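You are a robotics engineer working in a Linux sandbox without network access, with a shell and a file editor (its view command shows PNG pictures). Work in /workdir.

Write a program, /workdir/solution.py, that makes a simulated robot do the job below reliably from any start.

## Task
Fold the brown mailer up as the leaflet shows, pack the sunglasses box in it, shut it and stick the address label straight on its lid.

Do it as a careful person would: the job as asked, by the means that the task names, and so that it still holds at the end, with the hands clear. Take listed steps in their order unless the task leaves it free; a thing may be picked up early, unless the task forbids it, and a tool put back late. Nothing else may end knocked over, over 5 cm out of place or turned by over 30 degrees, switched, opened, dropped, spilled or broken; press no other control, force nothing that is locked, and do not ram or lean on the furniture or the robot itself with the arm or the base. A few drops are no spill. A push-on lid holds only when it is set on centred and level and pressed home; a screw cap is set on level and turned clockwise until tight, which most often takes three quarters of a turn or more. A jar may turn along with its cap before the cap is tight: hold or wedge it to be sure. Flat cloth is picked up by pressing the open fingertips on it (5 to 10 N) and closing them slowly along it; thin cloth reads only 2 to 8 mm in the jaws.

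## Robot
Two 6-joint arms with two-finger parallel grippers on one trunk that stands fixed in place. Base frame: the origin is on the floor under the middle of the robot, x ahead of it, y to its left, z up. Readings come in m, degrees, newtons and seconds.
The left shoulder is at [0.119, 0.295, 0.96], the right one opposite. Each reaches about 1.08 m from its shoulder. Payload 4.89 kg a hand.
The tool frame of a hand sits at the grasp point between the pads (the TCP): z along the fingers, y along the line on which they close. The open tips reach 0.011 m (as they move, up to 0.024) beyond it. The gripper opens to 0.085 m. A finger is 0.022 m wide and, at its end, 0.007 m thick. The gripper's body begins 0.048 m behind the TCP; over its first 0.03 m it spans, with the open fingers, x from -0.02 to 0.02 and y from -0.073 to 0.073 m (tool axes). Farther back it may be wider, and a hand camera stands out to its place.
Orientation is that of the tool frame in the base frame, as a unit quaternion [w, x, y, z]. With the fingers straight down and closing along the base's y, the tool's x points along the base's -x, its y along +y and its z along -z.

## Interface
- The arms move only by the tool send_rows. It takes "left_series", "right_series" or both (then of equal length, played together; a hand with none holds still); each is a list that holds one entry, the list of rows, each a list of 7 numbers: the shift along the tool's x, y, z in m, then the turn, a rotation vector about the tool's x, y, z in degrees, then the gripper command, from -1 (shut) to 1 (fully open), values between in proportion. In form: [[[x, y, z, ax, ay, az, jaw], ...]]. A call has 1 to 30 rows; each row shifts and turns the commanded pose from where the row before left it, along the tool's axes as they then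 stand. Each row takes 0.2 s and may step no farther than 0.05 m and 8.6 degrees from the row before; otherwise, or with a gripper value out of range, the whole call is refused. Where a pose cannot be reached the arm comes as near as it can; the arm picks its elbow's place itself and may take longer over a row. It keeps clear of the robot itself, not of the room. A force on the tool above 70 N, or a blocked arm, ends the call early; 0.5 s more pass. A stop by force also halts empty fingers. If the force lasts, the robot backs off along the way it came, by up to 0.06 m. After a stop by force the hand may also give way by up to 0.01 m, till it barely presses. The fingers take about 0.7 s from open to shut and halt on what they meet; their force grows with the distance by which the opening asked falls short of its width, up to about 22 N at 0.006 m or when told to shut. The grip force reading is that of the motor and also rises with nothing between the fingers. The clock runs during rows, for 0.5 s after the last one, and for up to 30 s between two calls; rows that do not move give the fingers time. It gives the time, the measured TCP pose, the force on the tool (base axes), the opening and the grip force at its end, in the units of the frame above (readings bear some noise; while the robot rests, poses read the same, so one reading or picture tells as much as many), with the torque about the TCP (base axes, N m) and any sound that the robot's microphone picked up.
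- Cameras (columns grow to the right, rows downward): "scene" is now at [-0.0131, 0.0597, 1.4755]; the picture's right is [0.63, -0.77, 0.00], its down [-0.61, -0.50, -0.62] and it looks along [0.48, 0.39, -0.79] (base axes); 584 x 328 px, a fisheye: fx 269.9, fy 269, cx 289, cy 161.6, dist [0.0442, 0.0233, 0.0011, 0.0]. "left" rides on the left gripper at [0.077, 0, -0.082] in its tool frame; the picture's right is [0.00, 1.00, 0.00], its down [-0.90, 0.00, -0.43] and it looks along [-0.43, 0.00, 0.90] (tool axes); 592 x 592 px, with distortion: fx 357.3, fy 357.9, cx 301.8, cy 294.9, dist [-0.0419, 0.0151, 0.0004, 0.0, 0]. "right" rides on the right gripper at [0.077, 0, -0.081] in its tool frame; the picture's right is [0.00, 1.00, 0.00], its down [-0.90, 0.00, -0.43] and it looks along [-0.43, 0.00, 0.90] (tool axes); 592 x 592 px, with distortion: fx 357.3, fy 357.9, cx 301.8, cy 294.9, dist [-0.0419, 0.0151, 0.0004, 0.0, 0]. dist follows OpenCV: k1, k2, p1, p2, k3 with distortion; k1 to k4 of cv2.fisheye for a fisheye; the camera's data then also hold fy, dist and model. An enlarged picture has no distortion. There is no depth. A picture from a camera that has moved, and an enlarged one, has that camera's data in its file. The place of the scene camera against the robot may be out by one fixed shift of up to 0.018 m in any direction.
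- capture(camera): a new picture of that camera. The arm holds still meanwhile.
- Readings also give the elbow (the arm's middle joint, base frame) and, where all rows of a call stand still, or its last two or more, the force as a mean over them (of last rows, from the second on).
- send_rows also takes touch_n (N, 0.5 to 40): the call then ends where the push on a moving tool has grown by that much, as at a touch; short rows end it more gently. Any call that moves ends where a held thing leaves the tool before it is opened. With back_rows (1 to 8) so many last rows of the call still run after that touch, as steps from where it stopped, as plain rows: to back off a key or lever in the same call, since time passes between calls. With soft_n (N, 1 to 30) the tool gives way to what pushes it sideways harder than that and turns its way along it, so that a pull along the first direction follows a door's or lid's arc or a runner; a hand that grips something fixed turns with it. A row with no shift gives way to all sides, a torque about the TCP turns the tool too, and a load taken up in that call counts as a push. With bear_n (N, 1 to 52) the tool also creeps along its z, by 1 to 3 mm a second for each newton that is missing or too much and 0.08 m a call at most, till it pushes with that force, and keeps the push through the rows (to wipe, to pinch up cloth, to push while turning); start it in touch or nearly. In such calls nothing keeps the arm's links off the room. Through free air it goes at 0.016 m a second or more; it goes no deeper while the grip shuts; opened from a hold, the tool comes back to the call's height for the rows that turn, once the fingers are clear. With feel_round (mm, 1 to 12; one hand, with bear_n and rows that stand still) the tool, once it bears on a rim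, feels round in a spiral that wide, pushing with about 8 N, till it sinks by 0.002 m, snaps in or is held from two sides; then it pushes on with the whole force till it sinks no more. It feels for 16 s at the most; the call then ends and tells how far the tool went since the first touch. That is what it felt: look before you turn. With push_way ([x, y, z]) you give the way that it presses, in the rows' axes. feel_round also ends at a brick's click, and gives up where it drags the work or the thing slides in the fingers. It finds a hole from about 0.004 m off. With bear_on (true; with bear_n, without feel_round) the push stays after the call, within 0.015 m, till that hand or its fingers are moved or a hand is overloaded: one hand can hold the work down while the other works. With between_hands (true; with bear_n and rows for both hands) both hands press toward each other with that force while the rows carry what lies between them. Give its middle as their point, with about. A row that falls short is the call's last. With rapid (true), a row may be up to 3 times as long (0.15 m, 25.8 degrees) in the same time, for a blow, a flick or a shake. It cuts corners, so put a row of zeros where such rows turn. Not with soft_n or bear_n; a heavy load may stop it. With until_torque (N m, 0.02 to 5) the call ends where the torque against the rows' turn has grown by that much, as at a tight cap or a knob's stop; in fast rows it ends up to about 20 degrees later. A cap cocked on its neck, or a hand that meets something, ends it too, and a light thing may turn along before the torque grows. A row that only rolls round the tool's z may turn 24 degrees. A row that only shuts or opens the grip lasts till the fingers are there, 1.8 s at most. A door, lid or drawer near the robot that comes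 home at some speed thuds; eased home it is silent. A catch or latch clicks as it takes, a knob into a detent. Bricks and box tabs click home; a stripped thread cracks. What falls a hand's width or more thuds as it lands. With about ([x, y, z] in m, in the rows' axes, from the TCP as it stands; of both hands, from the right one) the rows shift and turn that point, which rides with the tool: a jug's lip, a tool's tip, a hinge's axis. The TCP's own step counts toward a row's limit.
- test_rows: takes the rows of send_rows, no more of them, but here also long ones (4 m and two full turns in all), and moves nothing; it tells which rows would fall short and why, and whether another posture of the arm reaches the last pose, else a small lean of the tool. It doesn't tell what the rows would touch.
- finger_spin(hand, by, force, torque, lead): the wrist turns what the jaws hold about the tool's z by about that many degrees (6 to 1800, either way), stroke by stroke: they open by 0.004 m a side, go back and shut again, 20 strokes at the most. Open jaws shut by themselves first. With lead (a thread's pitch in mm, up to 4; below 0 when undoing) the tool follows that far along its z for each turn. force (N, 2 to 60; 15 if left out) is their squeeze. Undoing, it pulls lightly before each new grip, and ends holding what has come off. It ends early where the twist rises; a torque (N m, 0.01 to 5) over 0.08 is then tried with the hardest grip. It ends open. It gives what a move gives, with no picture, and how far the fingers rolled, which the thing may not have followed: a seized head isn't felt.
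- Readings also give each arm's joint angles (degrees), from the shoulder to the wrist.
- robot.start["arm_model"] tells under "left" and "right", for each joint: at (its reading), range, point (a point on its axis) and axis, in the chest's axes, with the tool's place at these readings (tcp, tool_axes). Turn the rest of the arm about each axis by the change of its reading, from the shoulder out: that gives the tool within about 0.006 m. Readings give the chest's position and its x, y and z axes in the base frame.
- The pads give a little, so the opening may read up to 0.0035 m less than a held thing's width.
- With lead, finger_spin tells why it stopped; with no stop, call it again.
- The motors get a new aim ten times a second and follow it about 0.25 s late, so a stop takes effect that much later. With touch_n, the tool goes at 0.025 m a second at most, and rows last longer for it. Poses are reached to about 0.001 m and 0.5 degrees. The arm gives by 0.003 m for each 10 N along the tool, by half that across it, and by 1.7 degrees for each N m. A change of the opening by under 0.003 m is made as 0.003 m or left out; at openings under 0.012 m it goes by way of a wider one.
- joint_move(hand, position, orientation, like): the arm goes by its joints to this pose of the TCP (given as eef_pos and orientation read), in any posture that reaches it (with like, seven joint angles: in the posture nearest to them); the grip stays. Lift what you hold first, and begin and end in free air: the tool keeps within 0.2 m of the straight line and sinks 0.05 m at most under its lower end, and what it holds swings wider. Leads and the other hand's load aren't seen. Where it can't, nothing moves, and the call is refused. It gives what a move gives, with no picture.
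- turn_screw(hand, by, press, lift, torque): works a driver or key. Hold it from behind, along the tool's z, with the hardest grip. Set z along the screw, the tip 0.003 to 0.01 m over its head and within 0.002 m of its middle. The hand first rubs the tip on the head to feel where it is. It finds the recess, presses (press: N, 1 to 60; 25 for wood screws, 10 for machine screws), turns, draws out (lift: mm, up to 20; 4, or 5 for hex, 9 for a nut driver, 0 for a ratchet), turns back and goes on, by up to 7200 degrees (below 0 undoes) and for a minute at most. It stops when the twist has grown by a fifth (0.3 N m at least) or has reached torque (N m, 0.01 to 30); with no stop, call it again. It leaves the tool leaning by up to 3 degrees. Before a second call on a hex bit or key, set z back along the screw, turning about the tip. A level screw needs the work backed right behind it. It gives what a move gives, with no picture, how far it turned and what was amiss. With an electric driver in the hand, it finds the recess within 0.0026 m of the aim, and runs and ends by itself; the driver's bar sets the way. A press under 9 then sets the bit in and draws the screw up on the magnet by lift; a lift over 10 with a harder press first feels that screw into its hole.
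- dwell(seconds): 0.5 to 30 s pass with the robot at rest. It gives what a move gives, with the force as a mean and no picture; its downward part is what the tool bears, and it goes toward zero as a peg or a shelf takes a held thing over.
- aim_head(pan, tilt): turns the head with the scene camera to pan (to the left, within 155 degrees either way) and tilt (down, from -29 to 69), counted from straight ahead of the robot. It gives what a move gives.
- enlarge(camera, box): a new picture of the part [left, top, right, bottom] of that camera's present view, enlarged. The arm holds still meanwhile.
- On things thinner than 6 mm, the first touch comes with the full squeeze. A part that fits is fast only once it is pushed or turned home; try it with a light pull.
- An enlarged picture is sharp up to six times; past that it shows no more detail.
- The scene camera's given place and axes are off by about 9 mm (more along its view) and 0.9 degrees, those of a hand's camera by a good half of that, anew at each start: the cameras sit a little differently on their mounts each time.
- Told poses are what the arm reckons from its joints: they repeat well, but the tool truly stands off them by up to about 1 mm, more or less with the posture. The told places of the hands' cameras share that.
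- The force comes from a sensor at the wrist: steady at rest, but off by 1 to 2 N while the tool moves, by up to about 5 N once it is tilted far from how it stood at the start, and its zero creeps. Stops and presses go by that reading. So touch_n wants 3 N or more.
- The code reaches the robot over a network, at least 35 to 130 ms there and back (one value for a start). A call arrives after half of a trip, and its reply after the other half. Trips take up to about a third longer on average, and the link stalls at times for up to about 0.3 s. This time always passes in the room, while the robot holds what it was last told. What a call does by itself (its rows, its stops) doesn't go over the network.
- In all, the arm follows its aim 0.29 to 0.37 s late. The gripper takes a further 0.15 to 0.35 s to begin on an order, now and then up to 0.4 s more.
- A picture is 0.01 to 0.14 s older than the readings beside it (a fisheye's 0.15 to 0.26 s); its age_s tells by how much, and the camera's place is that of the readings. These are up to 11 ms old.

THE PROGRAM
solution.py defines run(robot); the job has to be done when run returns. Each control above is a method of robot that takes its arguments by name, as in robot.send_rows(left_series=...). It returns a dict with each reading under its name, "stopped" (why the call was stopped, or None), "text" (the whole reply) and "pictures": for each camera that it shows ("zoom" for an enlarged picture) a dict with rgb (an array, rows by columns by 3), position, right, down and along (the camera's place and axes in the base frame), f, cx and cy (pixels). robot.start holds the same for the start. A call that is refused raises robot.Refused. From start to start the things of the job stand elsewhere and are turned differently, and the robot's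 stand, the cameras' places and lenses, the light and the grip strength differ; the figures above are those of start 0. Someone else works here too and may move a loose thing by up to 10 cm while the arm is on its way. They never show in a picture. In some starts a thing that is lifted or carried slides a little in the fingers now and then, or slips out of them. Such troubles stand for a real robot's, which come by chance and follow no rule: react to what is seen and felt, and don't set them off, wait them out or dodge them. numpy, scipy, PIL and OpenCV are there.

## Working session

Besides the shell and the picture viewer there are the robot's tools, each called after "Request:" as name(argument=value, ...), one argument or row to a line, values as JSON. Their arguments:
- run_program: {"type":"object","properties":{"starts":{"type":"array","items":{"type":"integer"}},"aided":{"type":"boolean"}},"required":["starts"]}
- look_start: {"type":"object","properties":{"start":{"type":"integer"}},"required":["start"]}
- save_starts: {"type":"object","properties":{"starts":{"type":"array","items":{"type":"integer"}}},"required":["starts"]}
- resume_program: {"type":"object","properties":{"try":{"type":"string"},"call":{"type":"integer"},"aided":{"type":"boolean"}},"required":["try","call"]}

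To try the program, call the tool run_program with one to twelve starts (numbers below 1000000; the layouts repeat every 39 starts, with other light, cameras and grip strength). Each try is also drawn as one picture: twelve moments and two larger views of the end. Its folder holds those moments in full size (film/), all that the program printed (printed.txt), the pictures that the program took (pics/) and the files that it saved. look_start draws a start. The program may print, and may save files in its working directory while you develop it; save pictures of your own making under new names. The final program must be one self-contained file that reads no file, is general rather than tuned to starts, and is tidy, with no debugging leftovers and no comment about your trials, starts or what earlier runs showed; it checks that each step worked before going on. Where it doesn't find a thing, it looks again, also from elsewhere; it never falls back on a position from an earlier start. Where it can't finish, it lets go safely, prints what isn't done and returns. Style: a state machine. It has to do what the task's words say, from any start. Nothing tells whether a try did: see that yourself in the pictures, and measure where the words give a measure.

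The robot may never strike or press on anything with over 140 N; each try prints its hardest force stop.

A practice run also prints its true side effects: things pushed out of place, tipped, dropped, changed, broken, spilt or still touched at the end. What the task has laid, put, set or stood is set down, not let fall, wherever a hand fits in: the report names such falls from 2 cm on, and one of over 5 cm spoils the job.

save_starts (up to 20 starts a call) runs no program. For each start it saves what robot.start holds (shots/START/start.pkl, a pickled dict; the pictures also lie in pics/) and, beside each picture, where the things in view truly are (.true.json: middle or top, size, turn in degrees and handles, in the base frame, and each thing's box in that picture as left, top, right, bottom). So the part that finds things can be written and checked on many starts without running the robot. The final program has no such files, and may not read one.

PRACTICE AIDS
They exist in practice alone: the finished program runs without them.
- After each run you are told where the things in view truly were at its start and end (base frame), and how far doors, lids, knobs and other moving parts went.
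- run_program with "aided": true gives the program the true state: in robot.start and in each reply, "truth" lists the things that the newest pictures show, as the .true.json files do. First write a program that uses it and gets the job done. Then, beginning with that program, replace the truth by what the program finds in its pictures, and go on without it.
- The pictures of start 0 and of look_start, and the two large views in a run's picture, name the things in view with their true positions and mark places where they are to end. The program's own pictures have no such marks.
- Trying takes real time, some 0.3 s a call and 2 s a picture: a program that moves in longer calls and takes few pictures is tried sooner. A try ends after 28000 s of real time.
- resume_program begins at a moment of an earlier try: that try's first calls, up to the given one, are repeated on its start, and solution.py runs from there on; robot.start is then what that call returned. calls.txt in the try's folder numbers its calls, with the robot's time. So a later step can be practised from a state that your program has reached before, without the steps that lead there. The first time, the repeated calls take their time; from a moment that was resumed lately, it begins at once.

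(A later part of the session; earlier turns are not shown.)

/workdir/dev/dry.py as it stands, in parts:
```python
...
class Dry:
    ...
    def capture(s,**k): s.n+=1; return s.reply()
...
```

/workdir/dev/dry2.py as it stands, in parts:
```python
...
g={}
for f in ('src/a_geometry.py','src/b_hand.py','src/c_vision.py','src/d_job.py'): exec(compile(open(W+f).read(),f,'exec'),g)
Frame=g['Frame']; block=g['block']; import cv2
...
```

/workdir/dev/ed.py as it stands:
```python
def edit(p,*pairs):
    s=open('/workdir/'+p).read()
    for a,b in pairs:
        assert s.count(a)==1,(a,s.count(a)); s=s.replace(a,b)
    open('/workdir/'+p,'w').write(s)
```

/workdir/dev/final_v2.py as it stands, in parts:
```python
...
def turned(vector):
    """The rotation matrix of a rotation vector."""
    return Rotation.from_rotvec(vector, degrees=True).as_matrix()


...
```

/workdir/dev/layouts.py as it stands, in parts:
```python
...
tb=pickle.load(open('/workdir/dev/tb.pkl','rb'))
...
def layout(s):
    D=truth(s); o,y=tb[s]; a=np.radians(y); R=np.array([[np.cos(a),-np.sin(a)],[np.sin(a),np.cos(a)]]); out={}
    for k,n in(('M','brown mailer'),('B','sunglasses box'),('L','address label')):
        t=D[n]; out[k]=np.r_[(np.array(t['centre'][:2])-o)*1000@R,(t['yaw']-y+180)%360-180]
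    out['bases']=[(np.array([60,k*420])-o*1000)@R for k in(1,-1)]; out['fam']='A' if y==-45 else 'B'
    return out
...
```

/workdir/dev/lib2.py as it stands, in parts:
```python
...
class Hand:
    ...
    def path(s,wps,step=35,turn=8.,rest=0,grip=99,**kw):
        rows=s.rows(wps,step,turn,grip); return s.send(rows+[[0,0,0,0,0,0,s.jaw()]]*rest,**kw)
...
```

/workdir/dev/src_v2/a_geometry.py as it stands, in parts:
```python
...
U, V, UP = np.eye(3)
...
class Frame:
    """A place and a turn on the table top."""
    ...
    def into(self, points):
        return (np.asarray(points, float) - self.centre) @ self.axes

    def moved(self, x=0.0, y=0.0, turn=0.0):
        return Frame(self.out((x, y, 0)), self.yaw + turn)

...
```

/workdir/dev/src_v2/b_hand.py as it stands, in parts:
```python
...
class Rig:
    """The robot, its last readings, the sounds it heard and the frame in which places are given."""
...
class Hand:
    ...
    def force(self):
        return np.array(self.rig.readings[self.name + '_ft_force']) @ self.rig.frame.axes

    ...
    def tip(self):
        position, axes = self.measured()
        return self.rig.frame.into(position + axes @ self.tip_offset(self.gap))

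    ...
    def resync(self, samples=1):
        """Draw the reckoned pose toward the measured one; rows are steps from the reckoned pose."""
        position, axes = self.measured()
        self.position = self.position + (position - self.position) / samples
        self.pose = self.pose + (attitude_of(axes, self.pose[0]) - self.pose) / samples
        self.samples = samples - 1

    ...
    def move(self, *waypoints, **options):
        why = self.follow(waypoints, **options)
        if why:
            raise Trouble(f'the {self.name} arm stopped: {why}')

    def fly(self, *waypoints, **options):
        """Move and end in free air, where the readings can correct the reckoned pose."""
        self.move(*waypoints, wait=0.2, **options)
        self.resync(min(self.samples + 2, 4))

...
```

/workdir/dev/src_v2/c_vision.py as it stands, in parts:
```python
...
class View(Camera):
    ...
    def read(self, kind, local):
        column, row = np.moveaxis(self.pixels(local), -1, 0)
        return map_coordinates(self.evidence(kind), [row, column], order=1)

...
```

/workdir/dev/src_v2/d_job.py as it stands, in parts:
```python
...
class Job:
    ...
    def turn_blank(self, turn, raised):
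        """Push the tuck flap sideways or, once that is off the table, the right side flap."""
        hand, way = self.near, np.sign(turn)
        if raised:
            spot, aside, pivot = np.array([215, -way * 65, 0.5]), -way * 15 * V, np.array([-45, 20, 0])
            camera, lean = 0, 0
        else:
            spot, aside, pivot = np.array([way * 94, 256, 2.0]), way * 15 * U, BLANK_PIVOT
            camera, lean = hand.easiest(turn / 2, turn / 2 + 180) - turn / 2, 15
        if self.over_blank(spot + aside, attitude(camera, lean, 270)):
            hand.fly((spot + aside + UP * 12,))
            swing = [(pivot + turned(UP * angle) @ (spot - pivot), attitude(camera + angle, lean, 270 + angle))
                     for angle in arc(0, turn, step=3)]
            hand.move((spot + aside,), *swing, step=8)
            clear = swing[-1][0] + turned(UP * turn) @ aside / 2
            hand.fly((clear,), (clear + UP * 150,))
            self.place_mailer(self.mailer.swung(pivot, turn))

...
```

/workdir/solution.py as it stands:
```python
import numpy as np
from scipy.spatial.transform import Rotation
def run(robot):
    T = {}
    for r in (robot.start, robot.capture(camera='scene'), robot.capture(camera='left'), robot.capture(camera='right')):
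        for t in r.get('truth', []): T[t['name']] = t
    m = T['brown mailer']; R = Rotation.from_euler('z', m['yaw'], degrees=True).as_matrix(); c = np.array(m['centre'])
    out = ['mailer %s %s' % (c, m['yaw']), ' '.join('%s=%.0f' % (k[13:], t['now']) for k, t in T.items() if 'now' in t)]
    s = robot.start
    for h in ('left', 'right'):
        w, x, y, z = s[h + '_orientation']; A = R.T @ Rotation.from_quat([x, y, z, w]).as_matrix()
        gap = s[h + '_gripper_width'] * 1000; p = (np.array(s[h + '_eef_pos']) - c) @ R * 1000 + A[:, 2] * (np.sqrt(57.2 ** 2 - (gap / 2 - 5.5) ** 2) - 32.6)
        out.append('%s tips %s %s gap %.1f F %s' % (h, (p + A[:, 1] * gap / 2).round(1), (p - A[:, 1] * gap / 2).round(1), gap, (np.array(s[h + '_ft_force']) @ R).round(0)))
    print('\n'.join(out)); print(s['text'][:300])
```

```bash
cd /workdir && cat dev/st.py; cat dev/layouts.py | head -50; cat src/b_hand.py
```

```text
"""load a saved Job state offline: exec this, then J=state('044_start39','020')"""
import sys,glob,pickle,io; sys.path.insert(0,'/workdir/dev')
for _f in ('a_geometry','b_hand','c_vision','d_job'): exec(compile(open(f'/workdir/src/{_f}.py').read(),_f,'exec'))
np.set_printoptions(precision=1,suppress=True,linewidth=220)
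def state(run,pre):
    f=sorted(glob.glob(f'/workdir/runs/{run}/state_{pre}*.pkl'))[0]
    class Load(pickle.Unpickler):
        def persistent_load(s,k): return {'robot':None,'readings':None,'big':None}.get(k,globals().get(k))
    return Load(open(f,'rb')).load()
def freemap(J,frames=(),k=3):
    im=np.dstack([J.free.cells*200+30]*3).astype(np.uint8); im=cv2.resize(im,None,fx=k,fy=k,interpolation=cv2.INTER_NEAREST)
    def poly(P,c): cv2.polylines(im,[(J.free.cell_of(P)*k).astype(np.int32)],True,c,1)
    poly(J.box.out(BOX[0,0]),(255,128,0)); poly(J.feeder.out(FEEDER_BERTH),(0,0,255)); poly(J.bench.out(block((-900,0,0),(0,500,0))[0,0]),(255,0,0))
    for F in frames:
        for P in BLANK[:,0]: poly(F.out(P),(0,100,200))
    return im[::-1]
import json,pickle,numpy as np
tb=pickle.load(open('/workdir/dev/tb.pkl','rb'))
tb.setdefault(3,(np.array([.663,.143]),-90.)); tb.setdefault(18,(np.array([.663,.093]),-90.))
def truth(s):
    D={}
    for cam in ('scene','left','right'):
        d=json.load(open(f'/workdir/shots/{s}/pics/000_{cam}.true.json'))
        for t in (d if isinstance(d,list) else d.get('things',d)): D.setdefault(t['name'],t)
    return D
def layout(s):
    D=truth(s); o,y=tb[s]; a=np.radians(y); R=np.array([[np.cos(a),-np.sin(a)],[np.sin(a),np.cos(a)]]); out={}
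    for k,n in(('M','brown mailer'),('B','sunglasses box'),('L','address label')):
        t=D[n]; out[k]=np.r_[(np.array(t['centre'][:2])-o)*1000@R,(t['yaw']-y+180)%360-180]
    out['bases']=[(np.array([60,k*420])-o*1000)@R for k in(1,-1)]; out['fam']='A' if y==-45 else 'B'
    return out
def rect(p,x0,x1,y0,y1):
    a=np.radians(p[2]); R=np.array([[np.cos(a),-np.sin(a)],[np.sin(a),np.cos(a)]]); return np.array([(x0,y0),(x1,y0),(x1,y1),(x0,y1)])@R.T+p[:2]
if __name__=='__main__':
    np.set_printoptions(precision=0,suppress=True,linewidth=200)
    for s in sorted(range(39),key=lambda s:layout(s)['fam']):
        l=layout(s); b=rect(l['B'],-77.5,77.5,-27,27); f=rect(l['L'],-57,57,-20,86)
        print(s,l['fam'],'M',l['M'],'B',l['B'],b[b[:,0].argmin()],'nmin %.0f'%b[:,1].min(),'F',f[f[:,0].argmin()],'nmin %.0f'%f[:,1].min(),l['bases'][0])

# ---------------------------------------------------------------- the robot

FULL_GAP = 85.0
ROWS_A_CALL = 30
ROWS_A_SECOND = 5


def tip_reach(gap):
    """How far the fingertips stand out beyond the TCP at this opening."""
    return np.sqrt(57.2 ** 2 - (gap / 2 - 5.5) ** 2) - 32.6


class Rig:
    """The robot, its last readings, the sounds it heard and the frame in which places are given."""

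    def __init__(self, robot):
        self.robot = robot
        self.readings = robot.start
        self.sounds = []
        self.frame = Frame((600, 0), -90)
        self.hands = [Hand(self, 'left', -1), Hand(self, 'right', 1)]

    def send(self, **arguments):
        self.readings = self.robot.send_rows(**arguments)
        for line in re.findall(r'heard: (.*)', self.readings['text']):
            self.sounds += re.findall(r'\w+', line)
        return self.readings


class Hand:
    """One arm.  A waypoint is (place, attitude, opening); what is left out stays as it was.

    The place is that of the fingertips' middle or, after lead_with, that of one finger's tip.
    """

    def __init__(self, rig, name, side):
        self.rig, self.name, self.side = rig, name, side
        start = rig.readings
        self.shoulder = (np.array(start['arm_model'][name]['point'][0]) + start['chest position']) * 1000
        self.gap = min(FULL_GAP, self.width)
        self.finger = 0
        self.carrying = self.pinning = False
        self.position = np.zeros(3)
        self.pose = attitude(self.easy_bearing())
        self.resync()

    # -- readings

    @property
    def width(self):
        return self.rig.readings[self.name + '_gripper_width'] * 1000

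    @property
    def squeeze(self):
        return self.rig.readings[self.name + '_finger_force']

    @property
    def force(self):
        return np.array(self.rig.readings[self.name + '_ft_force']) @ self.rig.frame.axes

    @property
    def tip(self):
        position, axes = self.measured()
        return self.rig.frame.into(position + axes @ self.tip_offset(self.gap))

    def measured(self):
        w, x, y, z = self.rig.readings[self.name + '_orientation']
        return np.array(self.rig.readings[self.name + '_eef_pos']) * 1000, Rotation.from_quat([x, y, z, w]).as_matrix()

    def resync(self, samples=1):
        """Draw the reckoned pose toward the measured one; rows are steps from the reckoned pose."""
        position, axes = self.measured()
        self.position = self.position + (position - self.position) / samples
        self.pose = self.pose + (attitude_of(axes, self.pose[0]) - self.pose) / samples
        self.samples = samples - 1

    # -- poses

    def tip_offset(self, gap):
        return np.array([0, self.finger * gap / 2, tip_reach(gap)])

    def lead_with(self, pose=None, way=None):
        """Let places mean the tip of the finger that lies this way; with no arguments, the middle again."""
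        self.finger = 0 if pose is None else np.sign(tool_axes(pose)[:, 1] @ way)

    def easy_bearing(self):
        """The camera's bearing in the base frame with the wrist in the middle of its range."""
        return 180 + bearing(self.rig.frame.centre - self.shoulder) - 12 * self.side

    def easiest(self, *bearings):
        return min(bearings, key=lambda camera: abs(wrap(camera + self.rig.frame.yaw - self.easy_bearing())))

    def in_base(self, pose, before):
        """An attitude in the base frame, reached from the one before without winding the wrist up."""
        frame = self.rig.frame
        camera = pose[0] + frame.yaw
        near = before[0] if abs(wrap(camera - before[0])) < 25 else self.easy_bearing()
        return np.array([near + wrap(camera - near), *(frame.axes[:2, :2] @ pose[1:])])

    def links(self, position, axes):
        """The arm and its camera as rods (end, end, radius) at this TCP pose, and the play that is left to them."""
        wrist = position - 242 * axes[:, 2]
        span = wrist - self.shoulder
        swing = bearing(span) - self.side * np.degrees(np.arcsin(min(1, 133 / length(span[:2]))))
        outward, inward = heading(swing), self.side * heading(swing + 90)
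        stub = np.cross(inward, axes[:, 2])
        knee = wrist + 100 * self.side * stub / max(length(stub), 1e-6)
        ahead, above = (knee - self.shoulder) @ outward, (knee - self.shoulder)[2]
        stretch = np.hypot(ahead, above)
        opening = np.arccos(np.clip((425 ** 2 + stretch ** 2 - 392 ** 2) / (850 * stretch), -1, 1))
        rise = np.arctan2(above, ahead) + opening
        elbow = self.shoulder + 425 * (outward * np.cos(rise) + UP * np.sin(rise))
        forearm, camera = knee - 127 * inward, position + axes @ (85, 0, -100)
        rods = [(self.shoulder + 138 * inward, elbow + 138 * inward, 60), (elbow + 150 * inward, elbow, 60),
                (elbow, forearm, 42), (forearm - 20 * inward, knee, 42), (knee, wrist, 42),
                (wrist - 20 * axes[:, 2], position - 60 * axes[:, 2], 42), (position - 100 * axes[:, 2], camera, 20)]
        roll = np.degrees(np.arccos(np.clip((knee - wrist) @ axes[:, 0] / 100, -1, 1)))
        from_forearm = np.linalg.norm(np.linspace(elbow, forearm) - camera, axis=1).min() - 66
        return rods, min(817 - stretch, 2 * (172 - roll), from_forearm)

    def shape(self, own_camera):
        """Rods that cover the arm, the hand and its fingers as they stand; its own camera sees only the fingers."""
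        position, axes = self.measured()
        rods = [(one, other, radius + 14) for one, other, radius in self.links(position, axes)[0]]
        rods = [] if own_camera else rods + [(self.shoulder - UP * 160, self.shoulder, 90)]
        for side in SIDES:
            base, knuckle, tip = (position + axes @ (0, side * y, z) for y, z in (
                (50, -65), (self.width / 2 + 16, -20), (self.width / 2 + 4, tip_reach(self.width) - 7)))
            rods += [(base, knuckle, 22), (knuckle, tip, 14)]
        return rods

    # -- moving

    def plan(self, waypoints, step, turn, grip):
        """One (tip in the base frame, attitude in the base frame, opening) for each row."""
        last = self.position + tool_axes(self.pose) @ self.tip_offset(self.gap), self.pose, self.gap
        aims = []
        for aim in waypoints:
            aim = [old if new is None else new for new, old in zip(aim, last)]
            shift, swing, squeeze = (new - old for new, old in zip(aim, last))
            rows = max(length(shift) / step, (abs(swing[0]) + length(swing[1:])) / turn, abs(squeeze) / grip, 1)
            for part in np.linspace(0, 1, int(np.ceil(rows)) + 1)[1:]:
                aims.append((last[0] + shift * part, last[1] + swing * part, last[2] + squeeze * part))
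            last = aim
        return aims

    def play(self, aims, **options):
        """Send one call's rows; tell why it ended early, if it did."""
        rows = []
        for tip, pose, gap in aims:
            before, axes = tool_axes(self.pose), tool_axes(pose)
            position = tip - axes @ self.tip_offset(gap)
            swing = Rotation.from_matrix(before.T @ axes).as_rotvec(degrees=True)
            row = [*((position - self.position) @ before / 1000), *swing, np.clip(2 * gap / FULL_GAP - 1, -1, 1)]
            rows.append([float(number) for number in row])
            self.position, self.pose, self.gap = position, pose, gap
        reply = self.rig.send(**{self.name + '_series': [rows]}, **options)
        self.pinning = 'bear_on' in options
        why = reply['stopped'] or ('out of reach' if 'out of reach' in reply['text'] else None)
        if why or 'bear_n' in options:
            self.resync()
        return why

    def follow(self, waypoints, step=35, turn=8, grip=FULL_GAP, wait=0.0, **options):
        """Go through the waypoints and then wait; tell why the arm stopped, if it did."""
        aims, last = [], self.pose
        for place, pose, gap in ((*waypoint, None, None)[:3] for waypoint in waypoints):
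            last = last if pose is None else self.in_base(pose, last)
            aims.append((None if place is None else self.rig.frame.out(place), last, gap))
        aims = self.plan(aims, step, turn, grip)
        aims += aims[-1:] * round(wait * ROWS_A_SECOND)
        while aims:
            why = self.play(aims[:ROWS_A_CALL], **options)
            if why and 'held thing' in why and not self.carrying:
                row = re.search(r'row (\d+)', why)
                aims = self.plan(aims[int(row.group(1)) - 1 if row else 0:], step, turn, grip)
            elif why:
                return why
            else:
                aims = aims[ROWS_A_CALL:]
        return None

    def move(self, *waypoints, **options):
        why = self.follow(waypoints, **options)
        if why:
            raise Trouble(f'the {self.name} arm stopped: {why}')

    def fly(self, *waypoints, **options):
        """Move and end in free air, where the readings can correct the reckoned pose."""
        self.move(*waypoints, wait=0.2, **options)
        self.resync(min(self.samples + 2, 4))

    def grip(self, gap, wait=0.0):
        """Open or shut the fingers while the hand stays where it is."""
        self.gap = gap
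        self.move((None,), wait=wait)

    def feel(self, *waypoints, force=5):
        """Go slowly through the waypoints; tell whether the hand met something on the way."""
        why = self.follow(waypoints, step=4, touch_n=force)
        if why and 'changed by' not in why:
            raise Trouble(f'the {self.name} arm stopped: {why}')
        return bool(why)

    def press(self, force, *waypoints, **options):
        """Push straight down with this force, standing still or along the waypoints."""
        down = [float(part) for part in -self.measured()[1][2]]
        if not waypoints:
            waypoints, options = [(None,)], dict(options, wait=1.4)
        self.move(*waypoints, bear_n=force, push_way=down, **options)

    def land(self, place, pose, height=65, force=5):
        """Come in along the tool with shut fingers, feeling the way from this height on, and touch down on a place."""
        self.lead_with()
        back = wristward(pose)
        self.fly((place + back * height / back[2], pose, 0))
        touched = self.feel((place + back * 10 + UP * 6,), (place - UP * 8,), force=force)
        if not touched or abs(self.tip[2] - place[2] - 3) > 8:
            raise Trouble(f'the {self.name} hand did not land where it should')

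    def pin(self, place, pose, height=65, force=30):
        """Land on a place and keep pressing on it while the other hand works."""
        self.land(place, pose, height)
        self.press(force, bear_on=True)

    def withdraw(self, height=150):
        """Lift off and back away along the tool."""
        back = -self.measured()[1][:, 2] @ self.rig.frame.axes
        clear = self.tip + UP * 12
        self.fly((clear,), (clear + back * max(0, height - clear[2]) / max(back[2], 0.5),))

    def above(self, height):
        """The waypoint straight over the fingertips at this height, or where they are if that is higher."""
        return (at_height(self.tip, max(self.tip[2], height)),)

    def sighting(self, target, distance, pose):
        """The waypoint from which the hand's camera sees the target clear of the fingers."""
        self.lead_with()
        camera = np.array([77, 0, -82]) + distance * np.array([-sind(12), 0, cosd(12)])
        return target + tool_axes(pose) @ (self.tip_offset(FULL_GAP) - camera), pose, FULL_GAP
```

```bash
cd /workdir && cat > /tmp/t.py <<'E'
exec(open('/workdir/dev/st.py').read())
from layouts import layout,tb
l=layout(27); print(l); o,y=tb[27]
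B=Frame((*(o*1000),0),y).moved(747,-166)
print('bench',B.centre,B.yaw)
for c,yaw in(((634,308),-26),((514,326),-28),((528,316),-44)):
    M=Frame((*c,0),yaw); print(B.into(M.centre),B.into(M.out(V*55)),B.into(M.out(BLANK_PIVOT)))
# centre of mass
A=0;m=0
for P in BLANK[:,0]:
    p=P[:,:2].astype(np.float32); mo=cv2.moments(p); A+=mo['m00']; m=m+np.array([mo['m10'],mo['m01']])
print(A,m/A)
E
python /tmp/t.py; ls runs/080_start55017 runs/080_start55017/film runs/078_start55017/film
```

```text
{'M': array([373.4, -46.7,  19. ]), 'B': array([643.5, -96.2, -15. ]), 'L': array([531. , 181.7,  32. ]), 'bases': [array([-111.7, -373.4]), array([ 482.2, -967.3])], 'fam': 'A'}
bench [813.8 -40.6 740. ] -45.0
[-373.6  119.3    0. ] [-391.6  171.3    0. ] [-356.7   70.2    0. ]
[-471.2   47.2    0. ] [-487.3   99.8    0. ] [-456.    -2.5    0. ]
[-454.3   50.     0. ] [-455.2  105.     0. ] [-453.4   -2.     0. ]
126904.22253845213 [ 0.  59.6]
runs/078_start55017/film:
00_0s.png
01_8s.png
02_16s.png
03_24s.png
04_30s.png
05_35s.png
06_45s.png
07_50s.png
08_58s.png
09_63s.png
10_64s.png
11_65s.png

runs/080_start55017:
calls.txt
film
film.png
pics
printed.txt
solution.py

runs/080_start55017/film:
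00_50s.png
01_50s.png
02_58s.png
03_58s.png
04_58s.png
05_58s.png
06_58s.png
07_58s.png
08_58s.png
09_58s.png
10_58s.png
11_58s.png
```

```bash
cd /workdir && cat > dev/x_lift.py <<'E'
def run(robot):
    rig = Rig(robot); hand = rig.hands[0]
    def truth(r):
        for t in r.get('truth', []):
            if t['name'] == 'brown mailer': return t['centre'], t['yaw']
    rig.frame = Frame((528, 316, 0), -44); hand.gap = 0; hand.resync()
    def show(tag):
        r = robot.capture(camera='scene')
        print(tag, hand.tip.round(1), hand.force.round(1), truth(r), rig.readings['left_joint angles'], rig.readings['time'], rig.sounds)
    show('start')
    clear = np.array([-101.5, 256, 2.0])
    hand.move((clear,)); show('clear')
    for z in (30, 60, 90, 120, 150):
        hand.move((clear + UP * z,)); show(z)
    robot.dwell(seconds=2); show('end')
E
cat src/a_geometry.py src/b_hand.py dev/x_lift.py > solution.py
```

```text
(no output)
```

Request:
resume_program(
  try="077_start55017",
  call=38,
  aided=true,
)

```text
start 55017: the program ran to its end; ended at 67 s after 15 calls; force stops 0; side effects: none; picture: runs/081_start55017/film.png
truly, at the start (base frame, m): brown mailer middle [0.634, 0.308, 0.741], turned -26.0 degrees; sunglasses box middle [0.79, 0.082, 0.758], turned -60.0 degrees; brown mailer inside top [0.635, 0.312, 0.743], turned -26.0 degrees; address label middle [0.907, 0.358, 0.815], turned -13.0 degrees; brown mailer left wall top middle [0.486, 0.381, 0.741], turned to 0.0 degrees (shut 90.0, open 0.0); brown mailer left inner wall middle [0.455, 0.396, 0.741], turned to 0.0 degrees (shut 90.0, open 0.0); brown mailer left outer wall middle [0.517, 0.366, 0.741], turned to -0.0 degrees (shut 90.0, open 0.0);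 brown mailer right front ear middle [0.703, 0.174, 0.741], turned to -0.0 degrees (shut 90.0, open 0.0); brown mailer left back ear middle [0.565, 0.442, 0.741], turned to 0.0 degrees (shut 90.0, open 0.0); brown mailer front wall middle [0.593, 0.227, 0.741], turned to 0.0 degrees (shut 90.0, open 0.0); brown mailer left front ear middle [0.485, 0.282, 0.741], turned to -0.0 degrees (shut 90.0, open 0.0); brown mailer left lid wing middle [0.615, 0.518, 0.741], turned to 0.0 degrees (shut 90.0, open 0.0); brown mailer back wall middle [0.674, 0.389, 0.741], turned to -0.0 degrees (shut 90.0, open 0.0); brow pad middle [0.354, 0.556, 0.754], turned -45.0 degrees; ear grip middle [0.403, 0.605, 0.764], turned -45.0 degrees; side shield middle [0.455, 0.657, 0.772], turned -45.0 degrees
truly, at the end (base frame, m): brown mailer middle [0.528, 0.316, 0.742], turned -44.0 degrees; sunglasses box middle [0.79, 0.082, 0.758], turned -60.0 degrees; brown mailer inside top [0.531, 0.319, 0.743], turned -44.0 degrees; address label middle [0.907, 0.358, 0.815], turned -13.0 degrees; brown mailer left lid wing middle [0.574, 0.522, 0.742], turned to 0.0 degrees (shut 90.0, open 0.0); brown mailer tuck flap middle [0.713, 0.506, 0.742], turned to 0.0 degrees (shut 90.0, open 0.0); brown mailer lid middle [0.653, 0.445, 0.741], turned to 0.0 degrees (shut 90.0, open 0.0); left sport temple middle [0.507, 0.717, 0.816], turned -45.0 degrees; brown mailer left back ear middle [0.503, 0.464, 0.742], turned to 0.0 degrees (shut 90.0, open 0.0); side shield middle [0.455, 0.657, 0.772], turned -45.0 degrees; brown mailer back wall middle [0.592, 0.381, 0.742], turned to -0.0 degrees (shut 90.0, open 0.0); ear grip middle [0.403, 0.605, 0.764], turned -45.0 degrees; brown mailer right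 lid wing middle [0.733, 0.369, 0.742], turned to 0.0 degrees (shut 90.0, open 0.0); right sport temple middle [0.454, 0.77, 0.816], turned -45.0 degrees; brown mailer left outer wall middle [0.435, 0.406, 0.742], turned to 0.0 degrees (shut 90.0, open 0.0); brown mailer left wall top middle [0.41, 0.431, 0.742], turned to 0.0 degrees (shut 90.0, open 0.0)
truly, parts that move: brown mailer left wall top turns from 90 (shut) to 0 (open) degrees: 0 at the start, 0 to 0 on the way, 0 at the end; brown mailer left inner wall turns from 90 (shut) to 0 (open) degrees: 0 at the start, 0 to 0 on the way, 0 at the end; brown mailer left outer wall turns from 90 (shut) to 0 (open) degrees: -0 at the start, -0 to -0 on the way, 0 at the end; brown mailer right front ear turns from 90 (shut) to 0 (open) degrees: -0 at the start, -0 to -0 on the way, -0 at the end; brown mailer left back ear turns from 90 (shut) to 0 (open) degrees: 0 at the start, 0 to 0 on the way, 0 at the end; brown mailer front wall turns from 90 (shut) to 0 (open) degrees: 0 at the start, 0 to 0 on the way, 0 at the end; brown mailer left front ear turns from 90 (shut) to 0 (open) degrees: -0 at the start, -0 to -0 on the way, -0 at the end; brown mailer left lid wing turns from 90 (shut) to 0 (open) degrees: 0 at the start, 0 to 0 on the way, 0 at the end
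start [-92.7 256.5   1.1] [-2.7 -0.1  2.8] ([0.528, 0.316, 0.742], -44.0) [-24.5, 33.3, 0.0, 117.0, 164.1, 95.5, -70.2] 57.5 []
clear [-100.9  256.2    1.2] [-0.1  0.   0.4] ([0.528, 0.316, 0.742], -44.0) [-25.4, 32.9, 0.0, 118.0, 164.8, 95.0, -71.1] 58.6 []
30 [-101.5  255.7   30.6] [-0.5  0.1 -0.6] ([0.528, 0.316, 0.742], -44.0) [-25.4, 29.0, 0.0, 117.8, 160.7, 95.1, -71.2] 59.7 []
60 [-101.1  256.1   60. ] [-0.1  0.4 -0.3] ([0.528, 0.316, 0.742], -44.0) [-25.5, 25.4, 0.0, 117.1, 156.4, 95.1, -71.2] 60.8 []
90 [-101.6  256.    90.7] [-0.1  0.1 -0.7] ([0.528, 0.316, 0.742], -44.0) [-25.5, 21.8, 0.0, 116.0, 151.8, 95.1, -71.2] 61.9 []
120 [-101.7  255.   120.8] [-0.4  0.1 -0.2] ([0.528, 0.316, 0.742], -44.0) [-25.5, 18.5, 0.0, 114.8, 147.3, 95.1, -71.2] 63.0 []
150 [-102.   255.   150.7] [-0.3  0.1 -0.2] ([0.528, 0.316, 0.742], -44.0) [-25.5, 15.6, 0.0, 113.2, 142.7, 95.1, -71.2] 64.1 []
end [-102.   255.   150.7] [-0.3  0.1 -0.2] ([0.528, 0.316, 0.742], -44.0) [-25.5, 15.6, 0.0, 113.2, 142.7, 95.1, -71.2] 64.1 []
```

```bash
cd /workdir && python - <<'E'
s=open('dev/x_lift.py').read()
a=s.index("    hand.move((clear,)); show")
s=s[:a]+"""    hand.fly((clear,), (clear + UP * 150,)); show('up'); print(rig.readings['text'][-400:])
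    robot.dwell(seconds=2); show('end')
"""
s=s.replace("    show('start')\n","")
open('dev/x_lift2.py','w').write(s)
E
cat src/a_geometry.py src/b_hand.py dev/x_lift2.py > solution.py
```

```text
(no output)
```

Request:
resume_program(
  try="077_start55017",
  call=38,
  aided=true,
)

```text
start 55017: the program ran to its end; ended at 63 s after 4 calls; force stops 0; side effects: po mailer on the floor; picture: runs/082_start55017/film.png
truly, at the start (base frame, m): brown mailer middle [0.634, 0.308, 0.741], turned -26.0 degrees; sunglasses box middle [0.79, 0.082, 0.758], turned -60.0 degrees; brown mailer inside top [0.635, 0.312, 0.743], turned -26.0 degrees; address label middle [0.907, 0.358, 0.815], turned -13.0 degrees; brown mailer left wall top middle [0.486, 0.381, 0.741], turned to 0.0 degrees (shut 90.0, open 0.0); brown mailer left inner wall middle [0.455, 0.396, 0.741], turned to 0.0 degrees (shut 90.0, open 0.0); brown mailer left outer wall middle [0.517, 0.366, 0.741], turned to -0.0 degrees (shut 90.0, open 0.0); brown mailer right front ear middle [0.703, 0.174, 0.741], turned to -0.0 degrees (shut 90.0, open 0.0); brown mailer left back ear middle [0.565, 0.442, 0.741], turned to 0.0 degrees (shut 90.0, open 0.0); brown mailer front wall middle [0.593, 0.227, 0.741], turned to 0.0 degrees (shut 90.0, open 0.0); brown mailer left front ear middle [0.485, 0.282, 0.741], turned to -0.0 degrees (shut 90.0, open 0.0); brown mailer left lid wing middle [0.615, 0.518, 0.741], turned to 0.0 degrees (shut 90.0, open 0.0); brown mailer back wall middle [0.674, 0.389, 0.741], turned to -0.0 degrees (shut 90.0, open 0.0); brow pad middle [0.354, 0.556, 0.754], turned -45.0 degrees; ear grip middle [0.403, 0.605, 0.764], turned -45.0 degrees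; side shield middle [0.455, 0.657, 0.772], turned -45.0 degrees
truly, at the end (base frame, m): brown mailer middle [0.151, -0.258, 0.037], turned -134.0 degrees; sunglasses box middle [0.79, 0.082, 0.758], turned -60.0 degrees; address label middle [0.907, 0.358, 0.815], turned -13.0 degrees; left sport temple middle [0.507, 0.717, 0.816], turned -45.0 degrees; side shield middle [0.455, 0.657, 0.772], turned -45.0 degrees; ear grip middle [0.403, 0.605, 0.764], turned -45.0 degrees; right sport temple middle [0.454, 0.77, 0.816], turned -45.0 degrees; side shield middle [0.394, 0.718, 0.772], turned -45.0 degrees; mailer leaflet middle [0.91, 0.693, 0.873], turned -45.0 degrees; brow pad middle [0.354, 0.556, 0.754], turned -45.0 degrees; ear grip middle [0.342, 0.666, 0.764], turned -45.0 degrees; label feeder middle [0.915, 0.39, 0.777], turned -13.0 degrees; brow pad middle [0.293, 0.617, 0.754], turned -45.0 degrees; glazing cradle middle [0.284, 0.809, 0.759], turned -45.0 degrees
truly, parts that move: brown mailer left wall top turns from 90 (shut) to 0 (open) degrees: 0 at the start, 0 to 0 on the way, 0 at the end; brown mailer left inner wall turns from 90 (shut) to 0 (open) degrees: 0 at the start, 0 to 0 on the way, 0 at the end; brown mailer left outer wall turns from 90 (shut) to 0 (open) degrees: -0 at the start, -0 to -0 on the way, 0 at the end; brown mailer right front ear turns from 90 (shut) to 0 (open) degrees: -0 at the start, -0 to -0 on the way, -0 at the end; brown mailer left back ear turns from 90 (shut) to 0 (open) degrees: 0 at the start, 0 to 0 on the way, 0 at the end; brown mailer front wall turns from 90 (shut) to 0 (open) degrees: 0 at the start, 0 to 0 on the way, 0 at the end; brown mailer left front ear turns from 90 (shut) to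 0 (open) degrees: -0 at the start, -0 to -0 on the way, -0 at the end; brown mailer left lid wing turns from 90 (shut) to 0 (open) degrees: 0 at the start, 0 to 0 on the way, 0 at the end
up [-101.8  255.   151.1] [-0.5  0.8 -0.5] ([0.151, -0.258, 0.037], -134.0) [-25.4, 15.5, 0.0, 113.2, 142.7, 95.1, -71.1] 59.7 ['thud']
ight_ft_torque: [-0.19, 0.04, -0.09]
right_gripper_width: 0.0853
right_finger_force: 0.2
right_joint angles: [37.6, -16.7, 0.0, 117.0, 138.2, 76.5, -16.6]
right_elbow: [-0.041, -0.4891, 1.3669]
left joints allow a turn about the tool's z of: [100.0, -240.0]
chest position: [-0.0001, -0.0, 0.96]
chest axes: [[1.0, 0.0, 0.0], [0.0, 1.0, 0.0], [0.0, 0.0, 1.0]]
head pan, tilt: [25.1, 46.2]
heard: thud
end [-101.8  255.   151.1] [-0.5  0.8 -0.5] ([0.151, -0.258, 0.037], -134.0) [-25.4, 15.5, 0.0, 113.2, 142.7, 95.1, -71.1] 59.7 ['thud']
```

```bash
cd /workdir
python - <<'E'
s=open('dev/x_lift2.py').read()
a=s.index("    hand.fly((clear,), (clear")
s=s[:a]+"""    hand.move((clear,), (clear + UP * 30,)); show('up'); robot.capture(camera='right')
    robot.dwell(seconds=1); show('end')
"""
open('dev/x_lift3.py','w').write(s)
E
cat src/a_geometry.py src/b_hand.py dev/x_lift3.py > solution.py
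```

```text
(no output)
```

Request:
resume_program(
  try="077_start55017",
  call=38,
  aided=true,
)

```text
start 55017: the program ran to its end; ended at 61 s after 5 calls; force stops 0; side effects: po mailer on the floor; picture: runs/083_start55017/film.png
truly, at the start (base frame, m): brown mailer middle [0.634, 0.308, 0.741], turned -26.0 degrees; sunglasses box middle [0.79, 0.082, 0.758], turned -60.0 degrees; brown mailer inside top [0.635, 0.312, 0.743], turned -26.0 degrees; address label middle [0.907, 0.358, 0.815], turned -13.0 degrees; brown mailer left wall top middle [0.486, 0.381, 0.741], turned to 0.0 degrees (shut 90.0, open 0.0); brown mailer left inner wall middle [0.455, 0.396, 0.741], turned to 0.0 degrees (shut 90.0, open 0.0); brown mailer left outer wall middle [0.517, 0.366, 0.741], turned to -0.0 degrees (shut 90.0, open 0.0); brown mailer right front ear middle [0.703, 0.174, 0.741], turned to -0.0 degrees (shut 90.0, open 0.0); brown mailer left back ear middle [0.565, 0.442, 0.741], turned to 0.0 degrees (shut 90.0, open 0.0); brown mailer front wall middle [0.593, 0.227, 0.741], turned to 0.0 degrees (shut 90.0, open 0.0); brown mailer left front ear middle [0.485, 0.282, 0.741], turned to -0.0 degrees (shut 90.0, open 0.0); brown mailer left lid wing middle [0.615, 0.518, 0.741], turned to 0.0 degrees (shut 90.0, open 0.0); brown mailer back wall middle [0.674, 0.389, 0.741], turned to -0.0 degrees (shut 90.0, open 0.0); brow pad middle [0.354, 0.556, 0.754], turned -45.0 degrees; ear grip middle [0.403, 0.605, 0.764], turned -45.0 degrees; side shield middle [0.455, 0.657, 0.772], turned -45.0 degrees
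truly, at the end (base frame, m): brown mailer middle [0.161, -0.249, 0.038], turned -135.0 degrees; sunglasses box middle [0.79, 0.082, 0.758], turned -60.0 degrees; address label middle [0.907, 0.358, 0.815], turned -13.0 degrees; left sport temple middle [0.507, 0.717, 0.816], turned -45.0 degrees; side shield middle [0.455, 0.657, 0.772], turned -45.0 degrees; ear grip middle [0.403, 0.605, 0.764], turned -45.0 degrees; right sport temple middle [0.454, 0.77, 0.816], turned -45.0 degrees; brow pad middle [0.354, 0.556, 0.754], turned -45.0 degrees; side shield middle [0.394, 0.718, 0.772], turned -45.0 degrees; mailer leaflet middle [0.91, 0.693, 0.873], turned -45.0 degrees; ear grip middle [0.342, 0.666, 0.764], turned -45.0 degrees; label feeder middle [0.915, 0.39, 0.777], turned -13.0 degrees; brow pad middle [0.293, 0.617, 0.754], turned -45.0 degrees; glazing cradle middle [0.284, 0.809, 0.759], turned -45.0 degrees; glasses job board middle [0.267, 0.791, 0.754], turned -45.0 degrees
truly, parts that move: brown mailer left wall top turns from 90 (shut) to 0 (open) degrees: 0 at the start, 0 to 0 on the way, 0 at the end; brown mailer left inner wall turns from 90 (shut) to 0 (open) degrees: 0 at the start, 0 to 0 on the way, 0 at the end; brown mailer left outer wall turns from 90 (shut) to 0 (open) degrees: -0 at the start, -0 to -0 on the way, 0 at the end; brown mailer right front ear turns from 90 (shut) to 0 (open) degrees: -0 at the start, -0 to -0 on the way, -0 at the end; brown mailer left back ear turns from 90 (shut) to 0 (open) degrees: 0 at the start, 0 to 0 on the way, 0 at the end; brown mailer front wall turns from 90 (shut) to 0 (open) degrees: 0 at the start, 0 to 0 on the way, 0 at the end; brown mailer left front ear turns from 90 (shut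) to 0 (open) degrees: -0 at the start, -0 to -0 on the way, -0 at the end; brown mailer left lid wing turns from 90 (shut) to 0 (open) degrees: 0 at the start, 0 to 0 on the way, 0 at the end
up [-101.2  255.7   31.1] [-0.3  0.2 -0.2] ([0.169, -0.253, 0.061], -131.0) [-25.4, 28.9, 0.0, 117.8, 160.8, 95.1, -71.0] 58.7 ['thud']
end [-101.2  255.7   31.1] [-0.3  0.2 -0.2] ([0.161, -0.249, 0.038], -135.0) [-25.4, 28.9, 0.0, 117.8, 160.8, 95.1, -71.0] 58.7 ['thud']
```

```bash
cd /workdir && cp dev/final_v2.py solution.py && python - <<'E'
import sys; sys.path.insert(0,'dev')
from ed import edit
edit('src/d_job.py',("""            clear = swing[-1][0] + turned(UP * turn) @ aside / 2
            hand.fly((clear,), (clear + UP * 150,))
""","""            clear = swing[-1][0] + turned(UP * turn) @ aside * 0.7
            hand.move((clear,), wait=0.4)
            hand.fly((clear + UP * 12,), (clear + UP * 150,))
"""))
E
sed -n 815,930p src/d_job.py; head -5 runs/077_start61105/printed.txt; ls runs/077_start61105/pics/*zoom.png | tail -130 | xargs -n1 basename | cut -c1-3 | tr '\n' ' '
```

```text
        hand.move(on_lid(ajar, 45, astride(ajar, 40, 42)[2]), astride(ajar, 40, 42), grip=15)
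        if helper.tip[2] < WALL_TOP - 16:
            raise Trouble('the mailer has slid from under the finger')
        hand.move(*[astride(ajar, tuck, np.interp(tuck, (70, 100), (42, 32))) for tuck in arc(40, bend, step=6)],
                  grip=4, wait=0.6)
        hand.move(*[astride(lid, bend, 32) for lid in arc(ajar, 69, step=3)], wait=0.4)
        hand.move(astride(69, 100, 32), on_lid(69, 0, 55), grip=6, turn=6, wait=0.2)
        hand.move(*[on_lid(lid, 0, 55) for lid in arc(69, 89, step=3)], wait=0.4)
        hand.press(12)
        hand.withdraw(200)
        helper.withdraw()
        self.stand_off(740)
        self.folds.update(lid=91, tuck=89)
        self.measure('lid')
        if self.folds['lid'] < 84:
            raise Trouble('the lid is not shut')
        self.folds['lid'] = 91
        return 'peel_label'

    # -- the label

    def room_for(self, place, pose):
        """The least of the near arm's play and its distances from the table, the wall beside it and the shut mailer."""
        axes = self.rig.frame.axes @ tool_axes(pose)
        rods, room = self.near.links(self.rig.frame.out(place) - axes[:, 2] * tip_reach(0), axes)
        for one, other, radius in rods:
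            points = np.linspace(one, other, 12)
            x, y, z = self.bench.into(points).T
            from_mailer = np.linalg.norm(np.maximum(abs(self.mailer.into(points)) - (101, 61, WALL_TOP), 0), axis=1)
            room = min(room, np.min([-x - 8, np.maximum(z, -y), from_mailer]) - radius)
        return room

    def peel_label(self):
        """Pinch a corner of the label's free strip, turn it upright and draw the label off the feeder."""
        hand = self.near

        def corner(slope, grasp, pull=0):
            place = LABEL_CREASE + U * PINCH_SIDEWAYS + sloping(slope) * (7 + 11 * sind(grasp[0]) + pull)
            return place, label_pose(slope, *grasp)

        def approach(grasp):
            return [(corner(47, grasp)[0] + shift, label_pose(slope, *grasp)) for slope, shift in (
                (70, (-10, -45, 125)), (70, (-5, -40, 55)), (47, (0, -45, 8)), (47, (0, -4, -2)))]

        def merit(grasp):
            path = approach(grasp) + [corner(65, grasp), corner(97, grasp), corner(90, grasp, 110)]
            return min(25, *(self.room_for(*waypoint) for waypoint in path)) - grasp[0] / 20 + grasp[1]

        self.rig.frame = self.feeder
        grasp = max(((skew, camera_side) for skew in range(0, 60, 5) for camera_side in SIDES), key=merit)
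        high, low, before_strip, astride = approach(grasp)
        hand.lead_with()
        for waypoints in ((hand.above(220), (*high, 54)), (low,)):
            hand.fly(*waypoints)
            before, self.feeder = self.feeder, self.eyes.feeder(self.feeder)
            self.rig.frame = self.feeder
            if before.offset(self.feeder)[0] > 12:
                return 'peel_label'
        unloaded = hand.force
        hand.fly(before_strip, step=20)
        hand.fly(astride, step=20)
        hand.move((*corner(47, grasp), 0), grip=6, wait=1)
        hand.move(*[corner(slope, grasp) for slope in arc(47, 97, step=5)], turn=5, wait=0.6)
        self.rig.frame = self.feeder.moved(y=np.clip(0.4 * (hand.force[1] - unloaded[1] + 1), 0, 4))
        hand.move(corner(97, grasp), wait=0.4)
        for pull in range(4, 33, 4):
            hand.move(corner(97, grasp, pull), step=2, wait=0.4)
            if pull >= 16 and hand.force[2] > unloaded[2] - 3.5:
                break
        if hand.force[2] < unloaded[2] - 8:
            hand.move(corner(97, grasp), step=2)
            raise Trouble('the label does not come off the feeder')
        place, pose = corner(90, grasp, pull)
        hand.fly((place + (0, 20, 50), pose), (place + (0, 20, 100),), step=8)
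        self.load, self.grasp = 'label', grasp
        return 'stick_label'

    def stick_label(self):
        """Lay the label down from its far edge, then hold it with one finger while the glued one comes off."""
        hand, (skew, camera_side) = self.near, self.grasp
        self.rig.frame = self.mailer
        self.hover(hand, ((LABEL_PLACE[0] + PINCH_SIDEWAYS, 50, 205), label_pose(90, *self.grasp)), anywhere=True)
        tip, hanging = self.mailer.out(hand.tip), self.mailer.axes @ np.c_[U, -UP, V]
        place = tip + hanging @ (-PINCH_SIDEWAYS, 26 + 11 * sind(skew), 0)
        try:
            place, axes = self.eyes.posed('label', 'pale', LABEL, place, hanging, (6, 6, 2, 3, 1, 6),
                                          names=(self.far.name, 'scene'))
        except Lost:
            self.load = None
            raise
        (sideways, down, _), slant = (place - tip) @ axes, bearing(axes[:, 0] @ hanging)
        skew += slant
        far_edge = LABEL_PLACE + (-sideways, LABEL_SIZE / 2, 0)

        def laying(slope, corner_slope, lift=0):
            crease = far_edge + sloping(slope) * LABEL_SIZE * 2 / 3
            place = crease + sloping(corner_slope) * (down - LABEL_SIZE / 6) + UP * lift
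            return place, label_pose(corner_slope, skew, camera_side)

        hand.fly(laying(65, 65, 40), laying(45, 45, 22), step=20)
        self.look()
        hand.fly(laying(45, 45), step=4)
        hand.resync(2)
        hand.move(*[laying(slope, 45) for slope in arc(45, 1, step=4)], wait=0.4)
        hand.move(*[laying(1, slope, np.interp(slope, (55, 100), (0, -3))) for slope in arc(45, 110, step=6)], wait=1)
        place, pose = laying(1, 110, -3)
        hand.lead_with(pose, -V)
        hand.move((place, pose, 18), grip=5, wait=0.6)
        hand.press(6)
        hand.lead_with(pose, V)
        hand.move((hand.tip - UP * 1.5, pose, 72), grip=3, wait=0.6)
        hand.withdraw(130)
        self.load = None
        return 'rub_label'

    def rub_label(self):
stick_label: the label is not where it should be
the label is not to be seen; looking again
the label is not to be seen; looking again
the label is not to be seen; looking again
recover: looking from other sides did not help
356 357 358 359 360 361 366 367 368 369 370 371 372 373 374 376 377 378 382 383 398 399 400 403 404 405 407 408 409 421 422 423 424 425 431 432 433 435 436 437 439 440 441 443 444 445 448 449 450 452 453 454 456 457 458 460 461 462 465 466 467 469 470 471 474 475 476 478 479 480 483 484 485 487 488 489 491 492 493 495 496 497 500 501 502 504 505 506 508 509 510 513 514 515 518 519 520 522 523 524 526 527 528 530 531 532 535 536 537 539 540 541 543 544 545 547 548 549 552 553 554 557 558 559 561 562 563 565 566 567 
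```

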